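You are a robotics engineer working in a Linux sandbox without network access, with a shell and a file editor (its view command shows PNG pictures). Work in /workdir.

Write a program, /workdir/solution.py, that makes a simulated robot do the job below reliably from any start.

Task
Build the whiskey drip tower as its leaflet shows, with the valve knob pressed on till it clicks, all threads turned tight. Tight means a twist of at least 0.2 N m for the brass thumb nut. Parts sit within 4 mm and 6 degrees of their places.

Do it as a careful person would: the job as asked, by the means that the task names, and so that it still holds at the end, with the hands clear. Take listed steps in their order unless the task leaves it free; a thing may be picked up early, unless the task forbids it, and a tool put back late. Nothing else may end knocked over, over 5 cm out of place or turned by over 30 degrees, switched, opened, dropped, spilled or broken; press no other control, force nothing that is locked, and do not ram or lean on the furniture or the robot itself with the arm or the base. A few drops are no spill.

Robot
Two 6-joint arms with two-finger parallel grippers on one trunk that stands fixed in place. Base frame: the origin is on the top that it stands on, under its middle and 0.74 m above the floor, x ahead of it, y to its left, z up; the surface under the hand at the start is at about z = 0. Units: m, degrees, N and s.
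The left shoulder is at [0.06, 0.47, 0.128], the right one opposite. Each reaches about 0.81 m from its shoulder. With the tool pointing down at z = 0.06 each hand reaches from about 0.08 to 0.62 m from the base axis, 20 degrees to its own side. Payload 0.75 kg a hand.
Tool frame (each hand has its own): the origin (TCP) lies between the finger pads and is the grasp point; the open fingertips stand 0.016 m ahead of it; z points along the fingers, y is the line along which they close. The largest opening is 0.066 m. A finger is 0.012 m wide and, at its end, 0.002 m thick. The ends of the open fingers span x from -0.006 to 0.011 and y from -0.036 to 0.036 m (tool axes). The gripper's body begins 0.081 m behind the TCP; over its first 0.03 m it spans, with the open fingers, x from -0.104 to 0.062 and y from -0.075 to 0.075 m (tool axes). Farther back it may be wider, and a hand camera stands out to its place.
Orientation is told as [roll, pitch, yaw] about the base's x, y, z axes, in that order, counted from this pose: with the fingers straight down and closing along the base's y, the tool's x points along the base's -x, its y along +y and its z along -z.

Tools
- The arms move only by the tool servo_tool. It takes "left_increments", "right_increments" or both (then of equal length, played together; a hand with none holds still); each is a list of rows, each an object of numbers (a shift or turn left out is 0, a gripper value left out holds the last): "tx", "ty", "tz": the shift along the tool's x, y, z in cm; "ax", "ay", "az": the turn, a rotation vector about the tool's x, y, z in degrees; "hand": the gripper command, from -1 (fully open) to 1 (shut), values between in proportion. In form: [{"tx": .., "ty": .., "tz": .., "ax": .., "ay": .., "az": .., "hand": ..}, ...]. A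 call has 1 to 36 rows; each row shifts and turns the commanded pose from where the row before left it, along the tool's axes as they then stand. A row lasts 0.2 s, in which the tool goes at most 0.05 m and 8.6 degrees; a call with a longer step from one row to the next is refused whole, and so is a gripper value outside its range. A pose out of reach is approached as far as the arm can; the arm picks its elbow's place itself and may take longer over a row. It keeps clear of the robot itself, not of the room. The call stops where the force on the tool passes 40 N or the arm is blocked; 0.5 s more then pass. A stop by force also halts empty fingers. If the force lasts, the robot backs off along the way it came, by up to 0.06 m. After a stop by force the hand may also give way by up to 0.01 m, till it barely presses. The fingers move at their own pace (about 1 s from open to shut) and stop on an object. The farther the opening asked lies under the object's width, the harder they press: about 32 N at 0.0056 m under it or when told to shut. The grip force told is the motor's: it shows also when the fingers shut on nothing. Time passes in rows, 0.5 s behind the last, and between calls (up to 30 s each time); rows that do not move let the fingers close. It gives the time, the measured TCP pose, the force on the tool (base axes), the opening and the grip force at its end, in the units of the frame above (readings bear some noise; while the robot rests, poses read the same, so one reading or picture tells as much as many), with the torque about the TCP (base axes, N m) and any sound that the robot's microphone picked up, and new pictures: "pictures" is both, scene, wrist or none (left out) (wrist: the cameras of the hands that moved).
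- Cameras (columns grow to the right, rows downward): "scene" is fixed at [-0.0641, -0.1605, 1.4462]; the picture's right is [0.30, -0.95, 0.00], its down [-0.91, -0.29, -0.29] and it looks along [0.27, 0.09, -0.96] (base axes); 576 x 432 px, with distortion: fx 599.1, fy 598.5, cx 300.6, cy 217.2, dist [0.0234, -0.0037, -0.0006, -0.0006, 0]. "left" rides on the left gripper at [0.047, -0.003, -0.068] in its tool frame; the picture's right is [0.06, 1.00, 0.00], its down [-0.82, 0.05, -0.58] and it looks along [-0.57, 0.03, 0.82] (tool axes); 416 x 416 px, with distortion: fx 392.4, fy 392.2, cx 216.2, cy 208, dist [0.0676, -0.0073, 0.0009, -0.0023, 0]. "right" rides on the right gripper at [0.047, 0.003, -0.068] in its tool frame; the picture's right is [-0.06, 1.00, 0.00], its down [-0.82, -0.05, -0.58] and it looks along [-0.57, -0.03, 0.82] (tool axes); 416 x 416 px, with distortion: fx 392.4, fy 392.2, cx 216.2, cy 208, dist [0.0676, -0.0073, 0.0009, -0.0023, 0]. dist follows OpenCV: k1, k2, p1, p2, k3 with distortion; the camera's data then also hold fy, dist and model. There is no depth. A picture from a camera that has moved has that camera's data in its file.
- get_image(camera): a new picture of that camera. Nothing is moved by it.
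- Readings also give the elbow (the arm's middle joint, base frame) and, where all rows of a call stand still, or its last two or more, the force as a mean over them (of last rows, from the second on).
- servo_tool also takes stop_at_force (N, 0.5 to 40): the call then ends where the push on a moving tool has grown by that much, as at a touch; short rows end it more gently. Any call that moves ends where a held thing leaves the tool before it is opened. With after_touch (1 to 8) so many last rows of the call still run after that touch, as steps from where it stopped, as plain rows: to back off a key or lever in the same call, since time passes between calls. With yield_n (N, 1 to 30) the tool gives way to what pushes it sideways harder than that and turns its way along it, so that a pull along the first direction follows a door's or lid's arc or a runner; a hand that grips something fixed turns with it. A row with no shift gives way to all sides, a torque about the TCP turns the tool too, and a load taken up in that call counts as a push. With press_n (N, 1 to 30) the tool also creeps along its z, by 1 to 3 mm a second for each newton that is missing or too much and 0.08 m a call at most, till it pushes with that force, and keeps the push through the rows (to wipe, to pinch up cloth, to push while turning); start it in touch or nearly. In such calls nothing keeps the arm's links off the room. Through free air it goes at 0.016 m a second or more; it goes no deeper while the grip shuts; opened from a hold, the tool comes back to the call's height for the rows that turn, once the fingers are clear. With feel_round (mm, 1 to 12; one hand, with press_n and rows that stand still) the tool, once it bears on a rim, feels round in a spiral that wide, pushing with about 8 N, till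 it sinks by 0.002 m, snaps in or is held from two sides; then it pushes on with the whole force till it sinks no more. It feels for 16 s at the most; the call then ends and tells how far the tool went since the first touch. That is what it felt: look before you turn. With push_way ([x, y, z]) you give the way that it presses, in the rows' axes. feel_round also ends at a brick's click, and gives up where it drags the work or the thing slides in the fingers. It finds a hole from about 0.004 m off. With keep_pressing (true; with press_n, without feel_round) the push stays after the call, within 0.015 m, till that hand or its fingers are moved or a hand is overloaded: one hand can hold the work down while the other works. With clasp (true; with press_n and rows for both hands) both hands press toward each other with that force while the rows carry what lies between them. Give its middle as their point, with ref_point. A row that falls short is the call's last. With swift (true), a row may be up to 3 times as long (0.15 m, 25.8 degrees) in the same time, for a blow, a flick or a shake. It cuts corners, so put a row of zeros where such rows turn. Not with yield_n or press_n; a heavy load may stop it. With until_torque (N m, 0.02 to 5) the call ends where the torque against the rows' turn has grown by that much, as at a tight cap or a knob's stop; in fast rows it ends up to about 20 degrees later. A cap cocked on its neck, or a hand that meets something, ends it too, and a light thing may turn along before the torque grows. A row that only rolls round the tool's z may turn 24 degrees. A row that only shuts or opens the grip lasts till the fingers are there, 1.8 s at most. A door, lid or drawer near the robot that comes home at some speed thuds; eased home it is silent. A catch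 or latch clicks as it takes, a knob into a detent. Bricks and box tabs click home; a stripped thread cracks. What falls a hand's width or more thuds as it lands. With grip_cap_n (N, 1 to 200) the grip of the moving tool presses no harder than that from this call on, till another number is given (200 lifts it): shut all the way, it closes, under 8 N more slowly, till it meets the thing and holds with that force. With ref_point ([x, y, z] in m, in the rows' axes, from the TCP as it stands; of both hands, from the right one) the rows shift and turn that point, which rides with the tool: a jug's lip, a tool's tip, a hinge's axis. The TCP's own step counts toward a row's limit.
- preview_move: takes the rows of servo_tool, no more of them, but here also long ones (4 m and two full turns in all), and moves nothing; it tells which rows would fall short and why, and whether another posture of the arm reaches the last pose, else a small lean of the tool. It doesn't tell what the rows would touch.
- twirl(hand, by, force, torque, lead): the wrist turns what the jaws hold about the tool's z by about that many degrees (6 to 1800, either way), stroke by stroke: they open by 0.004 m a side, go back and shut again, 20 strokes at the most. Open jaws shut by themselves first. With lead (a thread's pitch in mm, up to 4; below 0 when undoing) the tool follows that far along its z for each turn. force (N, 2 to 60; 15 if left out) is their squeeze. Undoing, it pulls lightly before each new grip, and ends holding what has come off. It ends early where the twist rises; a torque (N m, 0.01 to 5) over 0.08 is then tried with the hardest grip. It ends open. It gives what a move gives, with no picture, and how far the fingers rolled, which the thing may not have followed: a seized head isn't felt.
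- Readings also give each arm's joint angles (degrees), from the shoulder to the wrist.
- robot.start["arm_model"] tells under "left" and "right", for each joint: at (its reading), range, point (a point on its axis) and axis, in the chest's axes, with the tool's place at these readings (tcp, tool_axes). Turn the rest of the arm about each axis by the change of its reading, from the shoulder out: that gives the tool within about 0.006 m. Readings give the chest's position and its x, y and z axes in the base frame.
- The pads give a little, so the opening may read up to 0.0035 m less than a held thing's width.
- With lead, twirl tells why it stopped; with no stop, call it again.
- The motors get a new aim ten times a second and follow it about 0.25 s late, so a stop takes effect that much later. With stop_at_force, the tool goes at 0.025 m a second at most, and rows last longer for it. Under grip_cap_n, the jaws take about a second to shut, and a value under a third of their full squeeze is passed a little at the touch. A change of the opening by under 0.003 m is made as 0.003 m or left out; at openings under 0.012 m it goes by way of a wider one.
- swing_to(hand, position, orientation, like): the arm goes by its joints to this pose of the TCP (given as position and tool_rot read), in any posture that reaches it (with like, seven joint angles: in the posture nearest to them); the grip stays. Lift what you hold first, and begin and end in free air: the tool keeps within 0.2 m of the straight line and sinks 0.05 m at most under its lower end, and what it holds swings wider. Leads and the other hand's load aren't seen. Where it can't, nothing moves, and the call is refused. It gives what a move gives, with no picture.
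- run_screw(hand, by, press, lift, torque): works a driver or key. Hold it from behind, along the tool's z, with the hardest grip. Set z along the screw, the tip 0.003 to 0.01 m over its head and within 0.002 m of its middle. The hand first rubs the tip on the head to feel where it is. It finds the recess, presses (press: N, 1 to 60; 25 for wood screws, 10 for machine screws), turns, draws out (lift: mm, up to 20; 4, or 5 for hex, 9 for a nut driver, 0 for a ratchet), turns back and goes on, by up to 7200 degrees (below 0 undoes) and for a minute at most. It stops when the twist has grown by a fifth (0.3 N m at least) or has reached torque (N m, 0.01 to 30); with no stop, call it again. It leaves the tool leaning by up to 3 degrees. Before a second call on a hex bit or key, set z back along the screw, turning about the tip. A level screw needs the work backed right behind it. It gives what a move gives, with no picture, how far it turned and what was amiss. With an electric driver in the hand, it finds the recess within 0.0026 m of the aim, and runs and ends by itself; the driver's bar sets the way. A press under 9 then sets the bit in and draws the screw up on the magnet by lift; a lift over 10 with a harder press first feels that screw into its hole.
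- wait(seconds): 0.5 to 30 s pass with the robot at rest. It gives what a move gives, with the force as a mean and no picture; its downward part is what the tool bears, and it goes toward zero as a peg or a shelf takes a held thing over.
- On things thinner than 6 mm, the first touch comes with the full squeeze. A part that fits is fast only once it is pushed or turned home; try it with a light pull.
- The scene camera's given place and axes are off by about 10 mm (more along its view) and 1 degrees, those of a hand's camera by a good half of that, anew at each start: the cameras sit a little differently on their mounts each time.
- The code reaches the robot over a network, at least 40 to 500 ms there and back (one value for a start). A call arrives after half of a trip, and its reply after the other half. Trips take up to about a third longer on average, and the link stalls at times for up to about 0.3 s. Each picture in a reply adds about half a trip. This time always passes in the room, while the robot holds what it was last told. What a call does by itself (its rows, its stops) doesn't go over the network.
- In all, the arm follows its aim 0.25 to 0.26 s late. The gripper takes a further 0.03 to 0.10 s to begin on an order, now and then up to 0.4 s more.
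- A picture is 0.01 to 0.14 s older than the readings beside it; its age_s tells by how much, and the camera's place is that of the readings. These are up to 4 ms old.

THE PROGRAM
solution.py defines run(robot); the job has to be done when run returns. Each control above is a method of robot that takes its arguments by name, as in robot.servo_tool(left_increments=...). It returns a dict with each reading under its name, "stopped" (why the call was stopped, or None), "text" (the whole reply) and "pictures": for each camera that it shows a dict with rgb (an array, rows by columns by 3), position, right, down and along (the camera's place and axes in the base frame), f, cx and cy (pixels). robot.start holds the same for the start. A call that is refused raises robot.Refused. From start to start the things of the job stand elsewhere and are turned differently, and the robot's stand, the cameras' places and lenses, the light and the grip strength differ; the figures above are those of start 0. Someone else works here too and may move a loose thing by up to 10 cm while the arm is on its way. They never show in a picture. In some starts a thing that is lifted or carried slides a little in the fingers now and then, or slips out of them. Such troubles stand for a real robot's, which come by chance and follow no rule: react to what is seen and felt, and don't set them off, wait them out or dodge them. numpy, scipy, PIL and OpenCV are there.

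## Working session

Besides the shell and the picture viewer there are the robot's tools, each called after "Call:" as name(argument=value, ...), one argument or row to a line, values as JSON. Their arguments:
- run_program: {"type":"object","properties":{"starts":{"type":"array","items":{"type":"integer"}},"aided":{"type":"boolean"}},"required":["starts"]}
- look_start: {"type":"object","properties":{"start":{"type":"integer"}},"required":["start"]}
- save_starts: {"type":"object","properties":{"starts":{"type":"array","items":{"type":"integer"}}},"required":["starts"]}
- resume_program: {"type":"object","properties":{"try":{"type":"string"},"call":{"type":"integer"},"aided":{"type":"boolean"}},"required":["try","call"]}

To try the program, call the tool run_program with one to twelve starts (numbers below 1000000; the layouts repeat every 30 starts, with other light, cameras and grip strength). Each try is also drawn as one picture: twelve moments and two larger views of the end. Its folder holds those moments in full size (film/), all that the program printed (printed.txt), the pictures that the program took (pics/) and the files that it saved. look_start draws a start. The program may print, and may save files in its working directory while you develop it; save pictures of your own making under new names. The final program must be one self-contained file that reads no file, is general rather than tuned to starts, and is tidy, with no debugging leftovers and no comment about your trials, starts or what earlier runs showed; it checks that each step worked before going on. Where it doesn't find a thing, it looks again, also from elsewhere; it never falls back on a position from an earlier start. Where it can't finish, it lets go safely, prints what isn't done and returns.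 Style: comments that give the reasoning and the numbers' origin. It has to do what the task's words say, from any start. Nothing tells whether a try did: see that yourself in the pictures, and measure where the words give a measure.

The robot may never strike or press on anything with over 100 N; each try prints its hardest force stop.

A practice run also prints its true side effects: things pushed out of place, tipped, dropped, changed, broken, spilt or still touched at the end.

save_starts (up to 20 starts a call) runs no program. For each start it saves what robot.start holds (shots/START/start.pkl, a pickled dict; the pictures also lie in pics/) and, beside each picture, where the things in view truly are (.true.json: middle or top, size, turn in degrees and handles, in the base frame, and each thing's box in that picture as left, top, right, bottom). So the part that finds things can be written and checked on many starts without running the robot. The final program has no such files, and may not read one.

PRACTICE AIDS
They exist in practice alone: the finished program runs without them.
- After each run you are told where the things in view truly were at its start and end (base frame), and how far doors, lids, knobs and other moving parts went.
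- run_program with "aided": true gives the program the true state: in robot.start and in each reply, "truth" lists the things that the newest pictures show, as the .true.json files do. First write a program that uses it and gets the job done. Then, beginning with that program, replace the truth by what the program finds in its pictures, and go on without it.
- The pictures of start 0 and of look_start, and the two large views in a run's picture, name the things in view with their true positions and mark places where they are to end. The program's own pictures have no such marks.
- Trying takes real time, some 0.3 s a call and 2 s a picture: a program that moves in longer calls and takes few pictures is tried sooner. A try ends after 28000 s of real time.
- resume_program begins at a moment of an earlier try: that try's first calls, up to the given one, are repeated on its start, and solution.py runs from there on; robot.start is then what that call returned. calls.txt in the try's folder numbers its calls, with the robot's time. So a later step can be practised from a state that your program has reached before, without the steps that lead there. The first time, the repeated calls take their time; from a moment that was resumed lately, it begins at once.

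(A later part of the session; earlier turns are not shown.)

View /workdir/v/a.png

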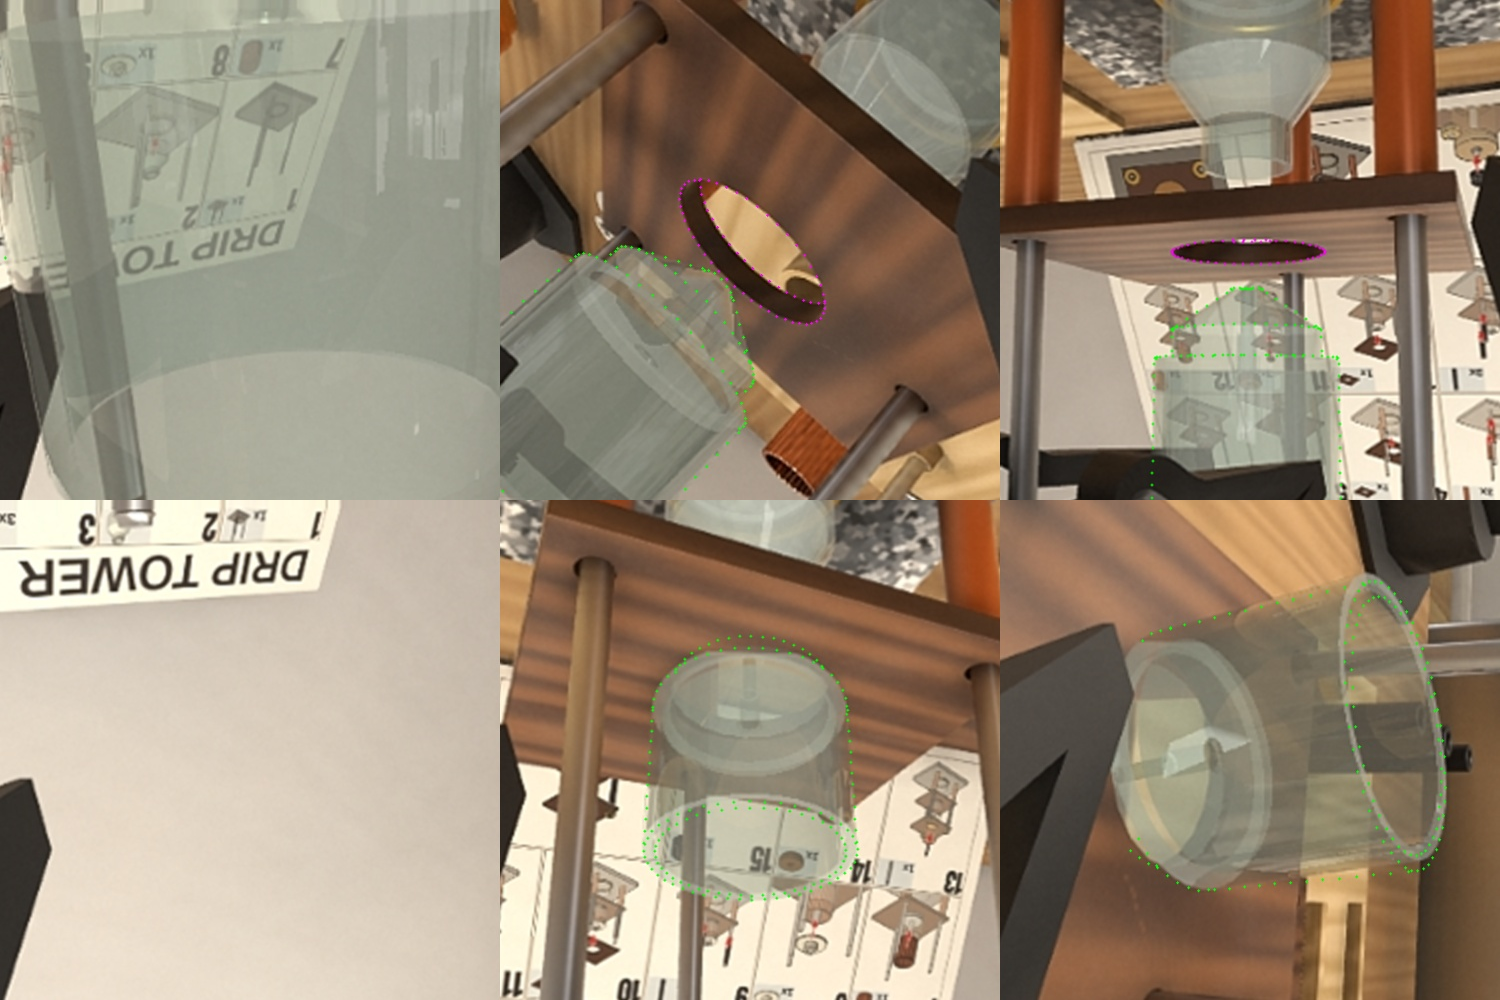

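```bash
cd /workdir; ls; wc -l src/*.py; cat mk.sh; cat job.py; cat st.sh lg.sh at.sh dbg.sh
```

```text
__pycache__
at.sh
ba1.py
cal1.pkl
cal9.pkl
ck.py
dbg.sh
dev.py
e1.py
e10.py
e11.py
e12.py
e13.py
e14.py
e15.py
e16.py
e17.py
e2.py
e3.py
e4.py
e5.py
e6.py
e7.py
e8.py
e9.py
ed.py
fake.py
fake2.py
fit1.py
fit2.py
geo.py
job.py
kin.py
last.sh
lg.sh
lib0.py
lib1.py
log.txt
mk.sh
off.py
pics
runs
sec.py
shots
show.py
solution.py
src
src_bak1
src_bak2
src_bak3
st.sh
start0
t1.py
t10.py
t11.py
t12.py
t13.py
t14.py
t15.py
t16.py
t17.py
t18.py
t19.py
t2.py
t20.py
t21.py
t22.py
t3.py
t4.py
t5.py
t6.py
t7.py
t8.py
t9.py
tab.py
v
   122 src/a_base.py
   281 src/b_arm.py
   121 src/c_view.py
   100 src/d_cal.py
   230 src/f_room.py
   133 src/g_shape.py
    39 src/h_parts.py
   111 src/i_fit.py
   203 src/j_find.py
   230 src/k_survey.py
   179 src/m_plan.py
   299 src/n_act.py
   113 src/o_turn.py
   165 src/p_job.py
  2326 total
#!/bin/bash
cd /workdir; cat src/[a-y]_*.py dev.py "$@" > solution.py; python3 -m py_compile solution.py
def run1(robot):
    if robot.start['t']: b,x=restore(robot)
    else:
        b=Builder(robot);b.survey();vsave();VIEWS.clear();keep(b,'done')
    try: b.build()
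    except Trouble as e: say('GIVE UP',e)
    b.stand_back()
    say('LEFT',[STEPS.index(s) for s in STEPS if not b.is_done(s)])
#!/bin/bash
# st.sh run step [level] [maxlines]: the log of one step
cd /workdir; ./lg.sh $1 ${3:-2} | awk -v s=$2 '/^STEP/{on=($2==s)} on' | grep -v '^== keep\|^ found' | sed 's/; the commanded pose.*//; s/\([0-9]\.[0-9]\)[0-9]\([] ]\)/\1\2/g; s/\[ /[/g; s/ \]/]/g' | cut -c1-150 | head -${4:-40}
#!/bin/bash
# lg.sh runprefix [level]: 1 = steps and troubles, 2 = + measurements, 3 = all
for d in /workdir/runs/$1*; do echo "#### $(basename $d)"
case ${2:-1} in
1) grep -E '^(STEP|  TROUBLE|Traceback|  File|[A-Za-z<].*(Error|Trouble|NoWay)|END|calibrate|foot|  plan.*(RELAY|fall 0\.))|!! ' $d/log.txt | grep -v 'since the first touch' | awk '/^STEP/{s=$2" "$3" "$4" "$NF; next} {if(s){printf "[%s]\n",s; s=""} print} END{if(s)printf "last [%s]\n",s}' | cut -c1-210;;
2) grep -vE '^      (arrive|go_on|travel)|^   found' $d/log.txt | tr '\n' '~' | sed 's/~      \[\([0-9]*\)\]/ #\1/g' | tr '~' '\n' | sed 's/  */ /g' | cut -c1-200;;
3) cat $d/log.txt | tr '\n' '~' | sed 's/~      \[\([0-9]*\)\]/ #\1/g' | tr '~' '\n' | sed 's/  */ /g' | cut -c1-200;;
esac; done
#!/bin/bash
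# at.sh run tag -> call number
cd /workdir; r=$(ls -d runs/$1* | tail -1); for f in $r/ck_$2*; do t=${f##*_}; t=${t%.pkl}; echo $(basename $r) $(basename $f) $(grep " $t s " $r/calls.txt | head -1); done
#!/bin/bash
# dbg.sh run cols scale n...
cd /workdir; r=$(ls -d runs/$1* | tail -1); c=$2; s=$3; shift 3; f=""
for n in "$@"; do f="$f $(ls $r/dbg/$(printf %03d $n)_*.jpg)"; done
python3 show.py v/a.png $c $s $f
```

```bash
cd /workdir; cat src/a_base.py src/b_arm.py
```

```text
import copy
import functools
import itertools
import math
import re

import cv2
import numpy as np
from scipy import linalg, ndimage, optimize
from scipy.sparse import csgraph
from scipy.spatial.transform import Rotation

MM = 0.001
DEG = math.pi / 180
UP = np.array([0.0, 0.0, 1.0])


class Trouble(Exception):
    """A step went wrong; the caller may look again and have another go."""


class NoWay(Trouble):
    """No free way or grasp was found."""


class Stopped(Trouble):
    """The robot ended a move early: by force, by torque, or because the load left the hand."""


# ---------------------------------------------------------------- geometry

def turn(axis, angle):
    """Rotation matrices about coordinate axis 0, 1 or 2, for one angle or an array of them."""
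    angle = np.asarray(angle, float)
    i, j = (axis + 1) % 3, (axis + 2) % 3
    matrix = np.zeros(angle.shape + (3, 3))
    matrix[..., axis, axis] = 1
    matrix[..., i, i] = matrix[..., j, j] = np.cos(angle)
    matrix[..., j, i] = np.sin(angle)
    matrix[..., i, j] = -np.sin(angle)
    return matrix


def frame(position=(0, 0, 0), rotation=np.eye(3)):
    """4 x 4 poses from positions and rotation matrices (both may be stacks)."""
    position, rotation = np.asarray(position, float), np.asarray(rotation, float)
    pose = np.zeros(np.broadcast_shapes(position.shape[:-1], rotation.shape[:-2]) + (4, 4))
    pose[..., :3, :3] = rotation
    pose[..., :3, 3] = position
    pose[..., 3, 3] = 1
    return pose


def turn_pose(yaw):
    return frame(rotation=turn(2, yaw))


def inverse(pose):
    rotation = np.swapaxes(pose[..., :3, :3], -1, -2)
    return frame(-(rotation @ pose[..., :3, 3:])[..., 0], rotation)


def nudge(six):
    """The pose made of a shift (first three numbers) and a rotation vector."""
    return frame(six[:3], cv2.Rodrigues(np.array(six[3:6], float))[0])


def rotation_vector(rotation):
    return Rotation.from_matrix(rotation).as_rotvec()


def carry(pose, points):
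    """Points given in a pose's own axes, in the axes that the pose is given in."""
    return np.asarray(points, float) @ np.swapaxes(pose[..., :3, :3], -1, -2) + (
        pose[..., None, :3, 3] if pose.ndim > 2 else pose[:3, 3])


def raised(pose, height):
    return frame((0, 0, height)) @ pose


def length(vectors):
    return np.linalg.norm(vectors, axis=-1)


def unit(vectors):
    return vectors / np.maximum(length(vectors), 1e-12)[..., None]


def wrap(angle):
    return (angle + math.pi) % (2 * math.pi) - math.pi


def tilt_of(pose):
    return math.acos(np.clip(pose[2, 2], -1, 1))


def yaw_of(pose):
    return math.atan2(pose[1, 0], pose[0, 0])


def leaning(heading, lean):
    """Tool axes with the fingers closing level and leaning from straight down toward `heading`.

    A positive lean has the hand's camera on top, a negative one has it underneath.
    """
    return turn(2, heading) @ turn(1, math.pi - np.asarray(lean)) @ turn(2, math.pi)


def upright_to(axis):
    """The rotation that tips z onto `axis` by the shortest way."""
    axis = unit(np.asarray(axis, float))
    hinge = np.array([-axis[1], axis[0], 0.0])
    hinge = unit(hinge) if length(hinge) > 1e-9 else np.array([1.0, 0.0, 0.0])
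    return cv2.Rodrigues(hinge * math.acos(np.clip(axis[2], -1, 1)))[0]


def between(start, end, step, swing):
    """Poses on the straight way from `start` to `end` (both included), at most `step` and `swing` apart."""
    shift, spin = end[:3, 3] - start[:3, 3], rotation_vector(start[:3, :3].T @ end[:3, :3])
    share = np.linspace(0, 1, 2 + int(max(length(shift) / step, length(spin) / swing)))[:, None]
    return frame(start[:3, 3] + share * shift, start[:3, :3] @ Rotation.from_rotvec(share * spin).as_matrix())


# ---------------------------------------------------------------- the arms

# Link lengths and joint ranges are those of robot.start["arm_model"], unwound to all joints at zero.
UPPER_ARM = np.array([0.05955, 0.0, 0.3])
FOREARM, HAND = 0.3, 0.1997
FULL_REACH = 0.601      # from shoulder to wrist, with the elbow at the end of the range below
# The ranges keep some degrees off the stops, off the stretched elbow (11 degrees) and off the
# straight wrist, where the robot's own solver could jump to another posture.
JOINT_LOW = np.array([-170, -95, 26, -165, 14, -171]) * DEG
JOINT_HIGH = np.array([170, 66, 172, 165, 122, 171]) * DEG
RUN_UP = np.array([0.6, 1.6, 1.4, 0.9, 1.0, 0.8]) * DEG     # enough to take each joint out of its sticking
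STIFFNESS = np.array([290, 290, 310, 90, 115, 25])  # N m per radian: torque read over how far a joint trails
OPEN = 0.066


def deadband(joints):
    """How far each joint's command has to lead before friction lets it follow.

    Measured by coming to the same posture from both sides. The shoulder's grows with the arm's weight on it.
    """
    elbow_reach = (turn(1, joints[1]) @ UPPER_ARM)[0]
    return np.array([0.14, np.clip(0.52 + 1.75 * elbow_reach, 0.25, 0.92), 0.36, 0.15, 0.2, 0.13]) * DEG


class Arm:
    """One arm: its true kinematics (found by calibration) and its moves in joint space."""

    def __init__(self, link, name):
        self.link, self.name = link, name
        self.side = 1.0 if name == "right" else -1.0
        self.shoulder = np.array([0.06, -0.47 * self.side, 0.128])
        self.offset = np.zeros(6)       # true joint angles less the read ones
        self.base = np.eye(4)           # small error in the place of the whole arm
        self.told_mount = inverse(self.read_pose()) @ told_camera(link.reading["pictures"][name])
        self.mount = self.told_mount    # the camera's true place in the tool's axes
        self.aim = self.joints          # the joints' command, leaving aside what holds up the arm's weight
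        # The last pose arrived at, the way each joint came to it, and the trim of the aim that it took.
        self.goal, self.sense, self.trim = self.tool, np.zeros(6), np.zeros(6)
        self.opening = OPEN             # the room that the fingers take up
        self.load = None                # the part in the hand
        self.hold = np.eye(4)           # its pose in the tool's axes
        self.grasp = None               # and how it was taken

    def chain(self, joints):
        """Elbow, wrist and tool pose of the ideal arm."""
        q = np.moveaxis(np.asarray(joints, float), -1, 0)
        axes = turn(2, self.side * q[0]) @ turn(1, q[1])
        elbow = self.shoulder + axes @ UPPER_ARM
        axes = axes @ turn(1, q[2])
        wrist = elbow + FOREARM * axes[..., 2]
        axes = axes @ turn(2, self.side * q[3]) @ turn(1, q[4]) @ turn(2, self.side * q[5])
        return elbow, wrist, frame(wrist + HAND * axes[..., 2], axes)

    def unchain(self, pose):
        """Joints of the ideal arm for a tool pose, elbow up; NaN where it is out of reach."""
        reach = pose[..., :3, 3] - HAND * pose[..., :3, 2] - self.shoulder
        upper, crook = length(UPPER_ARM), math.atan2(UPPER_ARM[0], UPPER_ARM[2])
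        cosine = ((reach ** 2).sum(-1) - upper ** 2 - FOREARM ** 2) / (2 * upper * FOREARM)
        bend = np.arccos(np.where(abs(cosine) <= 1, cosine, np.nan))
        waist = np.arctan2(reach[..., 1], reach[..., 0])
        lift = (np.arctan2(length(reach[..., :2]), reach[..., 2]) - crook
                - np.arctan2(FOREARM * np.sin(bend), upper + FOREARM * np.cos(bend)))
        rest = np.swapaxes(turn(2, waist) @ turn(1, lift + bend + crook), -1, -2) @ pose[..., :3, :3]
        return np.stack([self.side * waist, lift, bend + crook,
                         self.side * np.arctan2(rest[..., 1, 2], rest[..., 0, 2]),
                         np.arccos(np.clip(rest[..., 2, 2], -1, 1)),
                         self.side * np.arctan2(rest[..., 2, 1], -rest[..., 2, 0])], -1)

    def tool_at(self, joints):
        return self.base @ self.chain(joints + self.offset)[2]

    def joints_for(self, pose):
        return self.unchain(inverse(self.base) @ pose) - self.offset

    @staticmethod
    def in_range(joints, slack=0.0):
        """Whether postures keep to the ranges, with the block on the gripper off the forearm and the wrist off
        the waist's axis, where the waist's angle would be left to chance."""
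        _, lift, elbow, _, bend, roll = np.moveaxis(joints, -1, 0)
        outward = turn(1, lift)[..., 0, :] @ UPPER_ARM + FOREARM * np.sin(lift + elbow)
        return (((joints > JOINT_LOW - slack) & (joints < JOINT_HIGH + slack)).all(-1) & (outward > 0.08 - 0.3 * slack)
                & (bend < 102 * DEG + np.maximum(abs(roll) - 35 * DEG, 0) / 2 + slack))

    def read_pose(self):
        reading = self.link.reading
        angles = Rotation.from_euler("xyz", reading[self.name + "_tool_rot"], degrees=True)
        return frame(reading[self.name + "_position"], angles.as_matrix() @ np.diag([-1.0, 1.0, -1.0]))

    def finer_joints(self, pose):
        """The pose is told more finely than the joint angles, so take them from it where that agrees."""
        told = np.delete(self.link.reading[self.name + "_joint angles"], 2) * DEG
        joints = self.unchain(pose)
        return joints if (abs(joints - told) < 0.5 * DEG).all() else told

    @property
    def joints(self):
        return self.finer_joints(self.read_pose())

    @property
    def tool(self):
        return self.tool_at(self.joints)

    @property
    def width(self):
        return self.link.reading[self.name + "_grip_width"]

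    @property
    def holding(self):
        """Whether the fingers stand as they should on the load; the pads give by up to 3.5 mm."""
        return self.load is not None and -4.5 * MM < self.width - self.grasp.width < 2 * MM

    @property
    def force(self):
        return np.array(self.link.reading[self.name + "_wrist_force"])

    def twist_about(self, point):
        """The torque on the tool about the upright line through a point, friction included."""
        moment = self.link.reading[self.name + "_moment"]
        return (moment + np.cross(self.tool[:3, 3] - point, self.force))[2]

    def play(self, aims, **options):
        """Commands joint aims, one a row, counted on from the last aim."""
        poses, rows = self.chain(np.vstack([self.aim, aims]))[2], []
        for start, end in zip(poses, poses[1:]):
            # A row may go 0.05 m and turn 8.6 degrees.
            pieces = between(start, end, 0.048, 8.4 * DEG)
            for step in inverse(pieces[:-1]) @ pieces[1:]:
                values = np.r_[step[:3, 3] * 100, rotation_vector(step[:3, :3]) / DEG]
                rows.append(dict(zip(("tx", "ty", "tz", "ax", "ay", "az"), map(float, values))))
        for first in range(0, len(rows), 36):
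            reading = self.link.call("servo_tool", **{self.name + "_increments": rows[first:first + 36]}, **options)
            if reading["stopped"]:
                self.stay()
                raise Stopped("the %s arm was stopped: %s" % (self.name, reading["stopped"]))
        self.aim = np.array(aims[-1])
        track(self) #D

    @staticmethod
    def led(path, here, sense):
        """Aims for waypoints, with each joint led by its deadband in the sense (-1 to 1) that it last moved in."""
        aims = []
        for joints in path:
            moving = abs(joints - here) > 0.03 * DEG
            sense = np.where(moving, np.sign(joints - here), sense)
            here = np.where(moving, joints, here)
            aims.append(joints + sense * deadband(joints))
        return np.array(aims)

    def follow(self, path, **options):
        """Goes through joint waypoints. Any lag beyond the deadband is put down to sag and made up for."""
        here = self.joints
        sense = np.clip((self.aim - here) / deadband(here), -1, 1)
        self.aim = here + sense * deadband(here)
        self.play(self.led(path, here, sense), **options)

    def paced(self, corners, step=0.03, swing=6 * DEG):
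        """Waypoints along a polyline in joint space, eased in and out so that the arm does not overshoot."""
        corners = np.vstack([self.joints, corners])
        fine = np.vstack([np.linspace(a, b, 2 + int(abs(b - a).max() / DEG))[1:]
                          for a, b in zip(corners, corners[1:])])
        fine = np.vstack([corners[0], fine])
        poses = self.chain(fine)[2]
        steps = inverse(poses[:-1]) @ poses[1:]
        effort = np.maximum(length(steps[:, :3, 3]) / step, length(rotation_vector(steps[:, :3, :3])) / swing)
        effort = np.r_[0, np.cumsum(np.maximum(effort, abs(np.diff(fine, axis=0)).max(1) / (12 * DEG)) + 1e-9)]
        speeds = np.ones(math.ceil(effort[-1] + 0.9) + (effort[-1] > 1))
        speeds[0] = 0.6
        speeds[-1] = 0.3
        if len(speeds) > 2:
            speeds[-2] = 0.7
        marks = np.cumsum(speeds) / speeds.sum() * effort[-1]
        return np.stack([np.interp(marks, effort, column) for column in fine.T], -1)

    def straight(self, goal):
        """Joint waypoints that keep the tool on the straight way to a pose."""
        return self.joints_for(between(self.tool, goal, 0.01, 3 * DEG)[1:])

    def glide(self, goal, step=0.02, **options):
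        """Moves the tool straight to a pose."""
        path = self.straight(goal)
        if not self.in_range(path, 3.5 * DEG).all() or abs(np.diff(np.vstack([self.joints, path]), axis=0)).max() > 1:
            raise NoWay("the %s arm cannot follow a straight way" % self.name)
        self.follow(self.paced(path, step), **options)

    def arrive(self, goal, way, tolerance=0.7 * MM):
        """Brings the tool to rest at a pose, ready to go on along `way`.

        Friction stops a joint short by an amount that is hard to foresee but, to half a millimetre, the same
        after the same run-up. So the run-up is repeated, with the aim trimmed by the mean of what was missed.
        """
        end, start = self.joints_for(np.array([goal, frame(-0.014 * way) @ goal]))
        if not self.in_range(np.array([start, end]), 3 * DEG).all():
            raise NoWay("the %s arm cannot get there" % self.name)
        sense = np.where(end > start, 1, -1)
        first = start - sense * np.maximum(RUN_UP - abs(end - start), 0)
        trim = lead = sense * deadband(end)
        ramp = np.vstack([first - 2 * lead, np.linspace(first, end, 7)])
        self.follow(self.paced([first], 0.02))
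        for gain in (0.8, 0.55, 0.4, 0.3):
            self.play(ramp + trim)
            miss = goal[:3, 3] - self.tool[:3, 3]
            say('      arrive', miss / MM) #D
            trim = trim + (0.9 if length(miss) > 2.5 * MM else gain) * (end - self.joints)
            if length(miss - way * (miss @ way)) < tolerance and abs(miss @ way) < 3 * tolerance:
                break
        # After a run-up each joint trails its command by just the deadband, which ties the aim to the joints again.
        self.trim = (end + trim - self.aim) / 2 + self.joints - end
        self.aim, self.goal, self.sense = self.joints + lead, goal, sense

    def go_through(self, poses, trim, **options):
        """Goes on from the last arrival, which is about the first of the poses, while the trim changes to `trim`."""
        path = self.joints_for(poses)
        if not self.in_range(path, 4 * DEG).all():
            raise NoWay("the %s arm cannot go on" % self.name)
        aims = self.led(path[1:], path[0], self.sense)
        self.play(aims + np.linspace(self.trim, trim, len(aims)), **options)
        self.goal, self.sense, self.trim = poses[-1], np.sign(aims[-1] - path[-1]), trim

    def go_on(self, goal, step=0.008, mending=False, **options):
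        """Goes straight on from the last arrival with the same trim, or with a better one."""
        self.go_through(between(self.goal, goal, step, 5 * DEG), self.better_trim() if mending else self.trim, **options)
        say('      go_on', (goal[:3, 3] - self.tool[:3, 3]) / MM, 'F', self.force) #D

    def better_trim(self):
        """The trim that would make up for about half of what the last move has missed its goal by."""
        return self.trim + 0.6 * (self.joints_for(self.goal) - self.joints)

    def stay(self):
        """Takes the tool's present pose as the last arrival, after the robot has moved it by its own feeling."""
        self.aim, self.goal = self.joints, self.tool
        self.trim = -self.sense * deadband(self.aim)

    def press(self, way, force, rows=4, **options):
        """Lets the robot creep along `way` until it pushes with a force."""
        before = self.tool #D
        reading = self.link.call("servo_tool", **{self.name + "_increments": [{"tz": 0.0}] * rows}, press_n=force,
                                 push_way=[float(part) for part in way @ self.tool[:3, :3]], **options)
        say('      press', (self.tool[:3, 3] - before[:3, 3]) / MM, 'F', self.force) #D
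        self.stay()
        return reading

    def bear_down(self, force, point):
        """Pushes straight down at a point that rides with the tool.

        The arm is far stiffer along the hand than across it, so aiming lower would push sideways as much as down.
        Instead each joint is wound up like a spring, by the torque that the force asks of it.
        """
        here = self.joints
        moved = carry(self.tool_at(here + 1e-4 * np.eye(6)) @ inverse(self.tool), [point])[:, 0]
        wind = -force * (moved[:, 2] - point[2]) / 1e-4 / STIFFNESS
        self.play(np.linspace(self.aim, here + wind + np.clip(3 * wind, -deadband(here), deadband(here)), 6)[1:])

    def grip(self, opening, **options):
        """Sets the fingers to an opening; 0 shuts them on whatever lies between."""
        hand = float(np.clip(1 - 2 * opening / OPEN, -1, 1))
        self.link.call("servo_tool", **{self.name + "_increments": [{"hand": hand}]}, **options)
        self.opening = self.width

    def look(self):
        picture = self.link.robot.get_image(camera=self.name)["pictures"][self.name]
        joints = self.finer_joints(told_camera(picture) @ inverse(self.told_mount))
        return View(picture, self, joints)


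class Link:
    """The robot and its latest readings."""

    def __init__(self, robot):
        self.robot, self.reading = robot, robot.start
        self.clicked = False    # whether a click has been heard since this was last cleared

    def call(self, control, **arguments):
        try:
            self.reading = getattr(self.robot, control)(**arguments)
        except self.robot.Refused as refusal:
            raise Trouble("%s was refused: %s" % (control, refusal))
        note(self.reading) #D
        self.clicked |= bool(re.search("heard.*(snap|click)", self.reading["text"]))
        return self.reading
```

```bash
cd /workdir; cat src/c_view.py src/d_cal.py src/f_room.py
```

```text
# ---------------------------------------------------------------- pictures

def told_camera(picture):
    axes = np.array([picture["right"], picture["down"], picture["along"]], float).T
    left, _, right = np.linalg.svd(axes)
    return frame(picture["position"], left @ right)


# The corners of a finger (tool axes; y counts from its pad).
FINGER_CORNERS = np.array([(side * x, y, z) for side in (-1, 1) for x, y, z in (
    (6, 0, 17), (6, 3, 17), (12, 0, 0), (12, 9, 0), (17, 3, -20), (17, 19, -20), (24, 6, -45), (24, 27, -45))]) * MM


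EDGE_FLOOR = 0.05   # change of log colour over a pixel; grain and wood texture stay about at this
MAP_RIM = 40        # empty pixels around an edge map, so that a shifted outline never runs off it


class View:
    """A picture of a hand's camera with the lens's distortion taken out, and where it was taken."""

    def __init__(self, picture, arm, joints):
        self.focal = np.array([picture["f"], picture.get("fy", picture["f"])])
        self.centre = np.array([picture["cx"], picture["cy"]])
        lens = np.array([[self.focal[0], 0, self.centre[0]], [0, self.focal[1], self.centre[1]], [0, 0, 1]])
        self.size = np.array(picture["rgb"].shape[1::-1])
        maps = cv2.initUndistortRectifyMap(lens, np.array(picture.get("dist", np.zeros(5)), float), None,
                                           lens, tuple(self.size), cv2.CV_32FC1)
        self.rgb = cv2.remap(np.asarray(picture["rgb"], np.uint8), *maps, cv2.INTER_CUBIC,
                             borderMode=cv2.BORDER_REPLICATE)
        self.arm, self.joints, self.opening = arm, joints, arm.width
        self.place()

    def place(self):
        self.tool = self.arm.tool_at(self.joints)
        self.pose = self.tool @ self.arm.mount

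    @property
    def eye(self):
        return self.pose[:3, 3]

    def project(self, points):
        local = (np.asarray(points, float) - self.eye) @ self.pose[:3, :3]
        return local[..., :2] / np.maximum(local[..., 2:], 1e-3) * self.focal + self.centre

    def bearings(self, pixels):
        """Directions through pixels, in the camera's axes."""
        flat = (np.asarray(pixels, float) - self.centre) / self.focal
        return np.concatenate([flat, np.ones(flat.shape[:-1] + (1,))], -1)

    def on_level(self, pixels, height):
        rays = self.bearings(pixels) @ self.pose[:3, :3].T
        return self.eye + rays * (height - self.eye[2]) / np.minimum(rays[..., 2:], -1e-3)

    def soft(self):
        """Log colours, in which an edge is as strong in shade as in light."""
        return cv2.GaussianBlur(np.log(self.rgb.astype(np.float32) + 20), (0, 0), 0.7)

    def wood(self):
        """The colour of the table, which fills the redder part of any picture."""
        colours = self.soft[::6, ::6].reshape(-1, 3)
        redness = colours[:, 0] - colours[:, 2]
        return np.median(colours[redness > np.percentile(redness, 90) - 0.2], 0)

    def unhidden(self):
        """Where the hand's own fingers are not in the picture."""
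        mask = np.ones(self.size[::-1], np.uint8)
        mask[:4] = mask[-4:] = mask[:, :4] = mask[:, -4:] = 0
        for side in (1, -1):
            corners = (FINGER_CORNERS + (0, self.opening / 2, 0)) * (1, side, 1)
            pixels = self.project(carry(self.pose @ inverse(self.arm.mount), corners))
            outline = cv2.convexHull(np.round(np.clip(pixels, -4000, 4000)).astype(np.int32))
            cv2.polylines(cv2.fillConvexPoly(mask, outline, 0), [outline], True, 0, 15)
        return mask > 0

    def edge_maps(self):
        """Half-size maps, one for each of eight directions, of how well a line that way lies on an edge.

        Edges across the direction count against it, so that speckle and print come out near nothing.
        """
        slopes = np.stack([cv2.Sobel(self.soft, cv2.CV_32F, i, 1 - i, scale=1 / 8) for i in (1, 0)])
        dx, dy = np.take_along_axis(slopes, np.square(slopes).sum(0).argmax(-1)[None, ..., None], -1)[..., 0]
        thin = cv2.Canny((dx * 1e4).astype(np.int16), (dy * 1e4).astype(np.int16), 100, 100, L2gradient=True) > 0
        size = np.hypot(dx, dy)
        strength = np.clip(size / (0.6 * EDGE_FLOOR) - 0.4, 0, 1) * (thin & self.unhidden) / (size ** 2 + 1e-9)
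        cosine, sine = (cv2.GaussianBlur(5 * strength * part, (0, 0), 2)[::2, ::2]
                        for part in (dy * dy - dx * dx, -2 * dx * dy))
        angle = np.arange(8)[:, None, None] * math.pi / 4
        maps = np.clip(cosine * np.cos(angle) + sine * np.sin(angle), -0.5, 1)
        return np.pad((100 * maps).astype(np.int8), ((0, 0), (MAP_RIM, MAP_RIM), (MAP_RIM, MAP_RIM)))

    def prepared(self):
        """Works out what copies of this view can share."""
        return self if self.soft.size and self.unhidden.size else None

    def clear_at(self, pixels):
        column, row = np.moveaxis(np.clip(np.round(pixels), 0, self.size - 1).astype(int), -1, 0)
        return self.unhidden[row, column]

    def shows(self, points):
        """Which points are in the picture. The camera lies between the pads, so they hide nothing else that does."""
        pixels = self.project(points)
        framed = ((pixels > 4) & (pixels < self.size - 5)).all(-1) & ((points - self.eye) @ self.pose[:3, 2] > 0.03)
        gripped = abs((points - self.tool[:3, 3]) @ self.tool[:3, 1]) < self.opening / 2 + 1.5 * MM
        return framed & (self.clear_at(pixels) | gripped)

    def from_above(self, centre, height, half, pitch):
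        """The level plane at `height` as seen from straight above: columns along x, rows along y."""
        line = np.arange(-half, half, pitch)
        x, y = np.meshgrid(centre[0] + line, centre[1] + line)
        pixels = self.project(np.stack([x, y, np.full_like(x, height)], -1))
        return sample(self.rgb, pixels, cv2.INTER_CUBIC), self.clear_at(pixels)


def sample(image, pixels, how=cv2.INTER_LINEAR):
    return cv2.remap(image, np.asarray(pixels, np.float32), None, how, borderMode=cv2.BORDER_REPLICATE)


# ---------------------------------------------------------------- calibration on the granite

SLAB_TOP = 0.018
SPECKLE_PITCH = 0.7 * MM    # about one pixel of a view from above the rods


def granite_in(view, centre, half, pitch=1.5 * MM):
    """Where a view shows busy texture that is paler than the wood: only the slab has that over a hand's width."""
    top, seen = view.from_above(centre, SLAB_TOP, half, pitch)
    top = np.log(top.astype(np.float32) + 20)
    grey = top.mean(-1)
    busy = cv2.GaussianBlur(abs(grey - cv2.GaussianBlur(grey, (0, 0), 2)), (0, 0), 2)
    blueness = np.diff(view.soft[::8, ::8, ::2])
    pale = cv2.GaussianBlur(top[..., 2] - top[..., 0], (0, 0), 3) > np.percentile(blueness, 15) + 0.25
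    return (busy > 0.04) & pale & seen, seen


def speckles(view, centre, half=0.14):
    """SIFT features of the slab's plane around `centre`: bearings in the camera's axes, and descriptors."""
    top, seen = view.from_above(centre, SLAB_TOP, half, SPECKLE_PITCH)
    granite = cv2.resize(granite_in(view, centre, half)[0].astype(np.uint8), seen.shape[::-1])
    mask = cv2.erode(granite & seen, np.ones((5, 5), np.uint8))
    spots, descriptors = cv2.SIFT_create(contrastThreshold=0.03).detectAndCompute(
        cv2.cvtColor(top, cv2.COLOR_RGB2GRAY), mask)
    if len(spots) < 8:
        return np.zeros((0, 3)), np.zeros((0, 128), np.float32)
    places = np.array([spot.pt for spot in spots]) * SPECKLE_PITCH - half + centre[:2]
    return view.bearings(view.project(np.c_[places, np.full(len(places), SLAB_TOP)])), descriptors


def on_slab(poses, bearings):
    rays = (poses[..., :3, :3] @ bearings[..., None])[..., 0]
    return poses[..., :2, 3] + rays[..., :2] * (SLAB_TOP - poses[..., 2, 3:]) / rays[..., 2:]


def pair_up(first, second):
    """Index pairs of descriptors that match clearly better than any other (Lowe's ratio)."""
    if min(len(first), len(second)) < 8:
        return np.zeros((0, 2), int)
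    found = cv2.BFMatcher().knnMatch(first, second, k=2)
    return np.array([(a.queryIdx, a.trainIdx) for a, b in found if a.distance < 0.78 * b.distance],
                    int).reshape(-1, 2)


def calibrate(views, centre):
    """Finds each arm's joint offsets and camera mount from views of the level, speckled slab.

    The same speckle has to fall on the same spot of the slab from every view. Returns the views that
    took part, and the disagreement that is left, in metres.
    """
    features = [speckles(view, centre) for view in views]
    pairs, bearings = [], []
    for i, j in itertools.combinations(range(len(views)), 2):
        found = pair_up(features[i][1], features[j][1])
        if len(found) < 20:
            continue
        a, b = features[i][0][found[:, 0]], features[j][0][found[:, 1]]
        _, agree = cv2.findHomography(on_slab(views[i].pose, a) / MM, on_slab(views[j].pose, b) / MM,
                                      cv2.RANSAC, 0.7)
        agree = np.flatnonzero(agree) if agree is not None else []
        if len(agree) >= 20:
            # Speckles come sorted along x, so this spreads a few over what both views show.
            chosen = agree[np.linspace(0, len(agree) - 1, 9).astype(int)]
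            pairs += [(i, j)] * len(chosen)
            bearings.append(np.stack([a[chosen], b[chosen]], 1))
    if not pairs:
        raise Trouble("the views of the foot have nothing in common")
    pairs, bearings = np.array(pairs), np.concatenate(bearings)
    arms = sorted({view.arm for view in views}, key=lambda arm: arm.name)
    owner = np.array([arms.index(view.arm) for view in views])
    joints = np.array([view.joints for view in views])
    # Expected sizes: joint offsets, the mount's and the arm base's shift and turn, and a reading's own error.
    per_arm = np.r_[np.array([0.8, 0.6, 0.6, 3, 3, 3]) * DEG, [8 * MM] * 3, [0.6 * DEG] * 3,
                    6 * MM, 6 * MM, 2 * MM, [0.25 * DEG] * 3]
    sizes = np.r_[np.tile(per_arm, len(arms)), np.full(joints.size, 0.05 * DEG)]

    def cameras(scaled):
        values = scaled * sizes
        read = joints + values[18 * len(arms):].reshape(-1, 6)
        poses = np.zeros((len(views), 4, 4))
        for number, arm in enumerate(arms):
            own = values[18 * number:18 * number + 18]
            arm.offset, arm.mount = own[:6], arm.told_mount @ nudge(own[6:12])
            arm.base = frame(arm.shoulder) @ nudge(own[12:]) @ frame(-arm.shoulder)
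            poses[owner == number] = arm.tool_at(read[owner == number]) @ arm.mount
        return poses

    def gaps(scaled):
        spots = on_slab(cameras(scaled)[pairs], bearings)
        return (spots[:, 0] - spots[:, 1]).ravel()

    solution = optimize.least_squares(lambda x: np.r_[gaps(x) / (0.4 * MM), x], np.zeros(len(sizes)),
                                      loss="soft_l1", f_scale=2.0, max_nfev=30, ftol=1e-4).x
    left_over = np.median(abs(gaps(solution)))
    for view, pose in zip(views, cameras(solution)):
        view.place()
        view.pose = pose
    return [views[i] for i in np.unique(pairs)], left_over


# ---------------------------------------------------------------- keeping clear

def drum(pose, radius, bottom, top):
    """An obstacle: a cylinder along the z of `pose`."""
    return pose @ frame((0, 0, (bottom + top) / 2)), (radius, 0.0, (top - bottom) / 2)


def block(pose, low, high):
    """An obstacle: a box between two corners given in the axes of `pose`."""
    low, high = np.array(low, float), np.array(high, float)
    return pose @ frame((low + high) / 2), tuple((high - low) / 2)


def distances(points, solids):
    """How far each point is outside the nearest of the solids."""
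    points = points.astype(np.float32)
    nearest = np.full(points.shape[:-1], 1.0, np.float32)
    flat = points.reshape(-1, 3)
    low, high = flat.min(0) - 0.08, flat.max(0) + 0.08
    for pose, half in solids:
        extent = abs(pose[:3, :3]) @ (half[0], half[1] or half[0], half[2])
        if (pose[:3, 3] + extent < low).any() or (pose[:3, 3] - extent > high).any():
            continue
        x, y, z = abs(pose[:3, :3].T.astype(np.float32) @ (flat - pose[:3, 3].astype(np.float32)).T)
        over = [x - half[0], y - half[1]] if half[1] else [np.sqrt(x * x + y * y) - half[0]]
        over.append(z - half[2])
        outside = np.sqrt(sum(np.maximum(side, 0) ** 2 for side in over))
        np.minimum(nearest, (outside + np.minimum(np.maximum.reduce(over), 0)).reshape(nearest.shape), out=nearest)
    return nearest


# Balls (x, y, z, radius in mm, tool axes) that cover the gripper, as measured in pictures of it.
# A finger's y counts from its pad.
FINGER_BALLS = np.array([(side * x, y, z, radius) for side in (-1, 1) for x, y, z, radius in (
    (3.5, 1.5, 15, 2), (5, 3, 9, 3), (7.5, 4.5, 1, 4.5), (8.5, 7, -9, 7), (9, 11, -21, 9),
    (12, 15, -35, 12), (13, 16, -49, 12), (7, 15, -64, 12))]) * MM
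BODY_BALLS = np.array(
    [(x, y, -84, 13) for x in (-7, 7) for y in (-64, -46, -28, -10, 10, 28, 46, 64)]        # the rail
    + [(-27, 0, -90, 18), (25, 0, -86, 15), (50, 0, -76, 12), (50, 0, -88, 13)]             # plate, camera
    + [(x, y, z, 17) for x in (-101, -78) for y in (-11, 11) for z in (-106, -124)]         # the block opposite
    + [(-52, 0, -112, 20), (-15, 0, -115, 31), (0, 0, -150, 36), (0, 0, -195, 42)]) * MM    # motor and wrist
ARM_RADIUS = 0.04


def hand_balls(opening):
    one = FINGER_BALLS + (0, opening / 2, 0, 0)
    return np.vstack([one, one * (1, -1, 1, 1), BODY_BALLS])


def arm_balls(arm, joints, opening, load_balls=None):
    """Centres (poses x balls x 3) and radii of the balls that cover an arm and what it holds."""
    elbow, wrist, _ = arm.chain(joints + arm.offset)
    balls = hand_balls(opening) if load_balls is None else np.vstack([hand_balls(opening), load_balls])
    links = [elbow + share * (wrist - elbow) for share in np.linspace(0, 0.85, 6)]
    # The upper arm runs straight out and only then bends toward the elbow.
    upper = (turn(2, arm.side * joints[:, 0]) @ turn(1, joints[:, 1]))[..., 2]
    links += [arm.shoulder + reach * upper for reach in (0.16, 0.23, 0.3)]
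    centres = np.concatenate([carry(arm.tool_at(joints), balls[:, :3]), np.stack(links, 1)], 1)
    return centres, np.r_[balls[:, 3], [ARM_RADIUS] * 5, 0.035, 0.045, 0.05, 0.055]


def arm_solids(arm, joints):
    """An arm as an obstacle to the other one, and to its sight."""
    elbow, wrist, _ = arm.chain(joints + arm.offset)
    tool, pad = arm.tool_at(joints), arm.opening / 2
    fingers = [block(tool @ turn_pose(side), (-x, pad + inner, back), (x, pad + outer, front))
               for side in (0, math.pi) for x, inner, outer, back, front in
               np.array([(9, 0, 6, 4, 17), (14, 0, 14, -18, 4), (24, 3, 27, -72, -18)]) * MM]
    return fingers + [block(tool, (-0.03, -0.077, -0.097), (0.03, 0.077, -0.07)),
                      block(tool, (0, -0.012, -0.1), (0.064, 0.012, -0.066)),
                      block(tool, (-0.118, -0.028, -0.14), (0, 0.028, -0.09)), drum(tool, 0.045, -0.24, -0.09),
                      drum(frame(elbow, upright_to(wrist - elbow)), ARM_RADIUS, -0.04, FOREARM)]


class Room:
    """All that an arm must not touch, and ways around it."""

    def __init__(self, arms):
        self.arms = arms
        self.parts = []
        here = np.eye(4)
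        # The table, the walls that close in on it, the camera mast and the arms' own bases.
        self.fixed = [block(here, (-1, -1, -1), (2, 1, 0)), block(here, (0.69, -1, -1), (2, 1, 2)),
                      block(here, (-1, 0.62, -1), (2, 2, 2)), block(here, (-1, -2, -1), (2, -0.58, 2)),
                      drum(here, 0.055, 0, 0.03), drum(here, 0.035, 0, 2)]
        self.fixed += [drum(frame(arm.shoulder * (1, 1, 0)), radius, 0, top)
                       for arm in arms for radius, top in ((0.108, 0.02), (0.075, 0.16))]
        self.pegs = []      # what the decks lay on
        self.unseen = []    # stand-ins for things that have not been looked at yet
        self.bumps = []     # (arm, posture) where something unknown was met

    def known(self):
        """The parts, but for the trays, that stand where they are thought to."""
        return [part for part in self.parts
                if not part.astray and part.shape is not TRAY and all(part is not arm.load for arm in self.arms)]

    def solids(self, arm, without=()):
        solids = self.fixed + self.pegs
        for part in self.parts:
            if part not in without and all(part is not each.load for each in self.arms):
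                solids = solids + part.shape.solids(part.pose)
        for other in self.arms:
            if other is not arm:
                solids = solids + arm_solids(other, other.joints)
                if other.load and other.load not in without:
                    solids = solids + other.load.shape.solids(other.tool @ other.hold)
        return solids

    def ball_gaps(self, arm, joints, opening=None, load_balls=None, without=()):
        """How far each ball of an arm is from anything, for a stack of postures; -1 where a joint is out of range."""
        joints = np.asarray(joints, float)
        flat = joints.reshape(-1, 6)
        opening = arm.opening if opening is None else opening
        gaps = np.full((len(flat), len(arm_balls(arm, np.zeros((1, 6)), opening, load_balls)[1])), -1.0)
        usable = np.flatnonzero(arm.in_range(flat, 4 * DEG))
        solids = self.solids(arm, without) + self.unseen
        for first in range(0, len(usable), 400):
            some = usable[first:first + 400]
            centres, radii = arm_balls(arm, flat[some], opening, load_balls)
            gaps[some] = distances(centres, solids) - radii
        return gaps.reshape(joints.shape[:-1] + gaps.shape[-1:])

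    def gaps(self, arm, joints, **options):
        return self.ball_gaps(arm, joints, **options).min(-1)

    def crowding(self, arm, joints, opening, without=()):
        """A cost for working in each of a stack of postures: near 0 in the open, infinite where it cannot be done."""
        gaps = self.ball_gaps(arm, joints, opening, without=without)
        # The fingertips are placed to a millimetre or so; the rest of the hand and the arm are known less well.
        needed = np.full(gaps.shape[-1], 12 * MM)
        balls = hand_balls(opening)
        needed[:len(balls)] = 1 * MM + 0.025 * length(balls[:, ::2][:, :2] - (0, 0.016))
        ease = np.maximum(gaps / needed, 0)
        spare = np.minimum(joints - JOINT_LOW, JOINT_HIGH - joints)
        cost = np.exp(0.7 * (1 - ease)).max(-1) + 0.1 * np.exp(0.7 * (1 - ease)).sum(-1)
        cost = cost + np.exp(-np.maximum(spare, 0) / (7 * DEG)).sum(-1) + 12 * np.maximum(1 - ease.min(-1), 0)
        # A load that sits 2 degrees askew in the hand moves the wrist by about 8 mm, so that much reach is kept in hand.
        cost = cost + 2.5 * np.exp((length(arm.chain(joints)[1] - arm.shoulder) - FULL_REACH) / (8 * MM))
        return np.where((ease.min(-1) >= 0.5) & arm.in_range(joints), cost, np.inf)

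    def route(self, arm, start, goal, margin):
        """Corners of a free way in joint space: the shortest through a handful of lifted postures."""
        load_balls = arm.load.shape.balls(arm.hold) if arm.load else None
        ends = arm.tool_at(np.array([start, goal]))
        end_gaps = np.maximum(self.gaps(arm, [start, goal], load_balls=load_balls), -0.012)

        def free(joints):
            # Next to its ends a way may pass as near to things as the ends themselves do.
            away = length(arm.tool_at(joints)[:, None, :3, 3] - ends[:, :3, 3])
            needed = np.minimum(margin, (end_gaps - 1 * MM + 0.15 * away).min(1))
            for bumped, posture in self.bumps:
                needed[(bumped is arm) & (abs(joints - posture)[:, :5].max(1) < 4 * DEG)] = np.inf
            return self.gaps(arm, joints, load_balls=load_balls) >= needed

        lifted = [raised(end @ frame((0, 0, -back)), up) for end in ends
                  for back in (0, 0.05, 0.11) for up in (0, 0.03, 0.06, 0.11, 0.18, 0.26) if back or up]
        lifted += [frame(up * UP - back * unit(end[:3, 2] * (1, 1, 0))) @ end for end in ends
                   for back in (0.05, 0.11) for up in (0.01, 0.03, 0.06, 0.11)]
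        nodes = arm.joints_for(np.array(lifted))
        chance = np.random.default_rng(0)
        blocked, passed = set(), set()
        nodes = np.vstack([start, goal, nodes[arm.in_range(nodes) & free(np.nan_to_num(nodes))]])
        for _ in range(4):
            tips = arm.tool_at(nodes)[:, :3, 3]
            # Going along low down counts for more, since things there may have been moved unseen.
            low = np.clip(1.2 - np.minimum(tips[:, None, 2], tips[:, 2]) / 0.15, 0, 1)
            cost = (length(tips[:, None] - tips) + 3 * low * length(tips[:, None, :2] - tips[:, :2])
                    + 0.15 * abs(nodes[:, None] - nodes).max(-1) + 0.03)
            for _ in range(120):
                for i, j in blocked:
                    cost[i, j] = cost[j, i] = 0
                _, before = csgraph.dijkstra(cost, indices=0, return_predecessors=True)
                if before[1] < 0:
                    break
                way = [1]
                while way[0]:
                    way.insert(0, before[way[0]])
                for i, j in zip(way, way[1:]):
                    if (i, j) not in passed:
                        count = 3 + int(max(length(tips[i] - tips[j]) / max(0.7 * margin, 0.006),
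                                            abs(nodes[i] - nodes[j]).max() / (2.5 * DEG)))
                        if not free(np.linspace(nodes[i], nodes[j], count)[1:-1]).all():
                            blocked.add((i, j))
                            break
                        passed.add((i, j))
                else:
                    return nodes[way[1:]]
            extra = start + chance.random((60, 1)) * (goal - start) + chance.normal(size=(60, 6)) * 0.45
            extra = extra[arm.in_range(extra)]
            nodes = np.vstack([nodes, extra[free(extra)][:14]])
        return None

    def travel(self, arm, goal, margins=(0.022, 0.011, 0.005)):
        """Takes an arm through free air to a posture; a narrow way is taken slowly, with a stop at each corner."""
        for margin in margins:
            corners = self.route(arm, arm.joints, goal, margin)
            if corners is not None:
                break
        else:
            raise NoWay("no free way for the %s arm" % arm.name)
        say('      travel', arm.name, len(corners), margin) if margin < 0.02 else 0 #D
        for leg in corners[:, None] if arm.load or margin < 0.02 else [corners]:
            path = np.vstack([arm.joints, arm.paced(leg, min(1.4 * margin + 0.005, 0.03))])
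            try:
                arm.follow(path[1:])
            except Stopped as stop:
                if arm.load:
                    raise
                reached = length(path - arm.joints).argmin()
                self.bumps.append((arm, path[min(reached + 1, len(path) - 1)]))
                arm.follow(arm.paced(path[reached::-1][:4], 0.015))
                raise NoWay(str(stop))

    def viewpoints(self, arm, target, ranges, elevations, margin=0.018, without=(), width=0.015):
        """Free postures whose camera has `target` in its middle and in plain sight; and their ways of looking."""
        heading, elevation, roll, distance = (grid.ravel() for grid in np.meshgrid(
            np.arange(0, 360, 20) * DEG, np.array(elevations) * DEG, np.arange(0, 360, 45) * DEG, ranges))
        axes = turn(2, heading) @ turn(1, math.pi / 2 + elevation) @ turn(2, roll)
        eyes = target - axes[..., 2] * distance[:, None]
        joints = arm.joints_for(frame(eyes, axes) @ inverse(arm.mount))
        good = np.flatnonzero(arm.in_range(joints) & (abs(joints[:, 3]) < 100 * DEG))
        if len(good):
            share = np.linspace(0.1, 0.85, 14)[:, None, None]
            sight = distances(eyes[good] + share * (target - eyes[good]), self.solids(arm, without))
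            good = good[(sight > width * share[..., 0]).all(0)]
        if len(good):
            good = good[self.gaps(arm, joints[good]) > margin]
        return joints[good], axes[good, :, 2]
```

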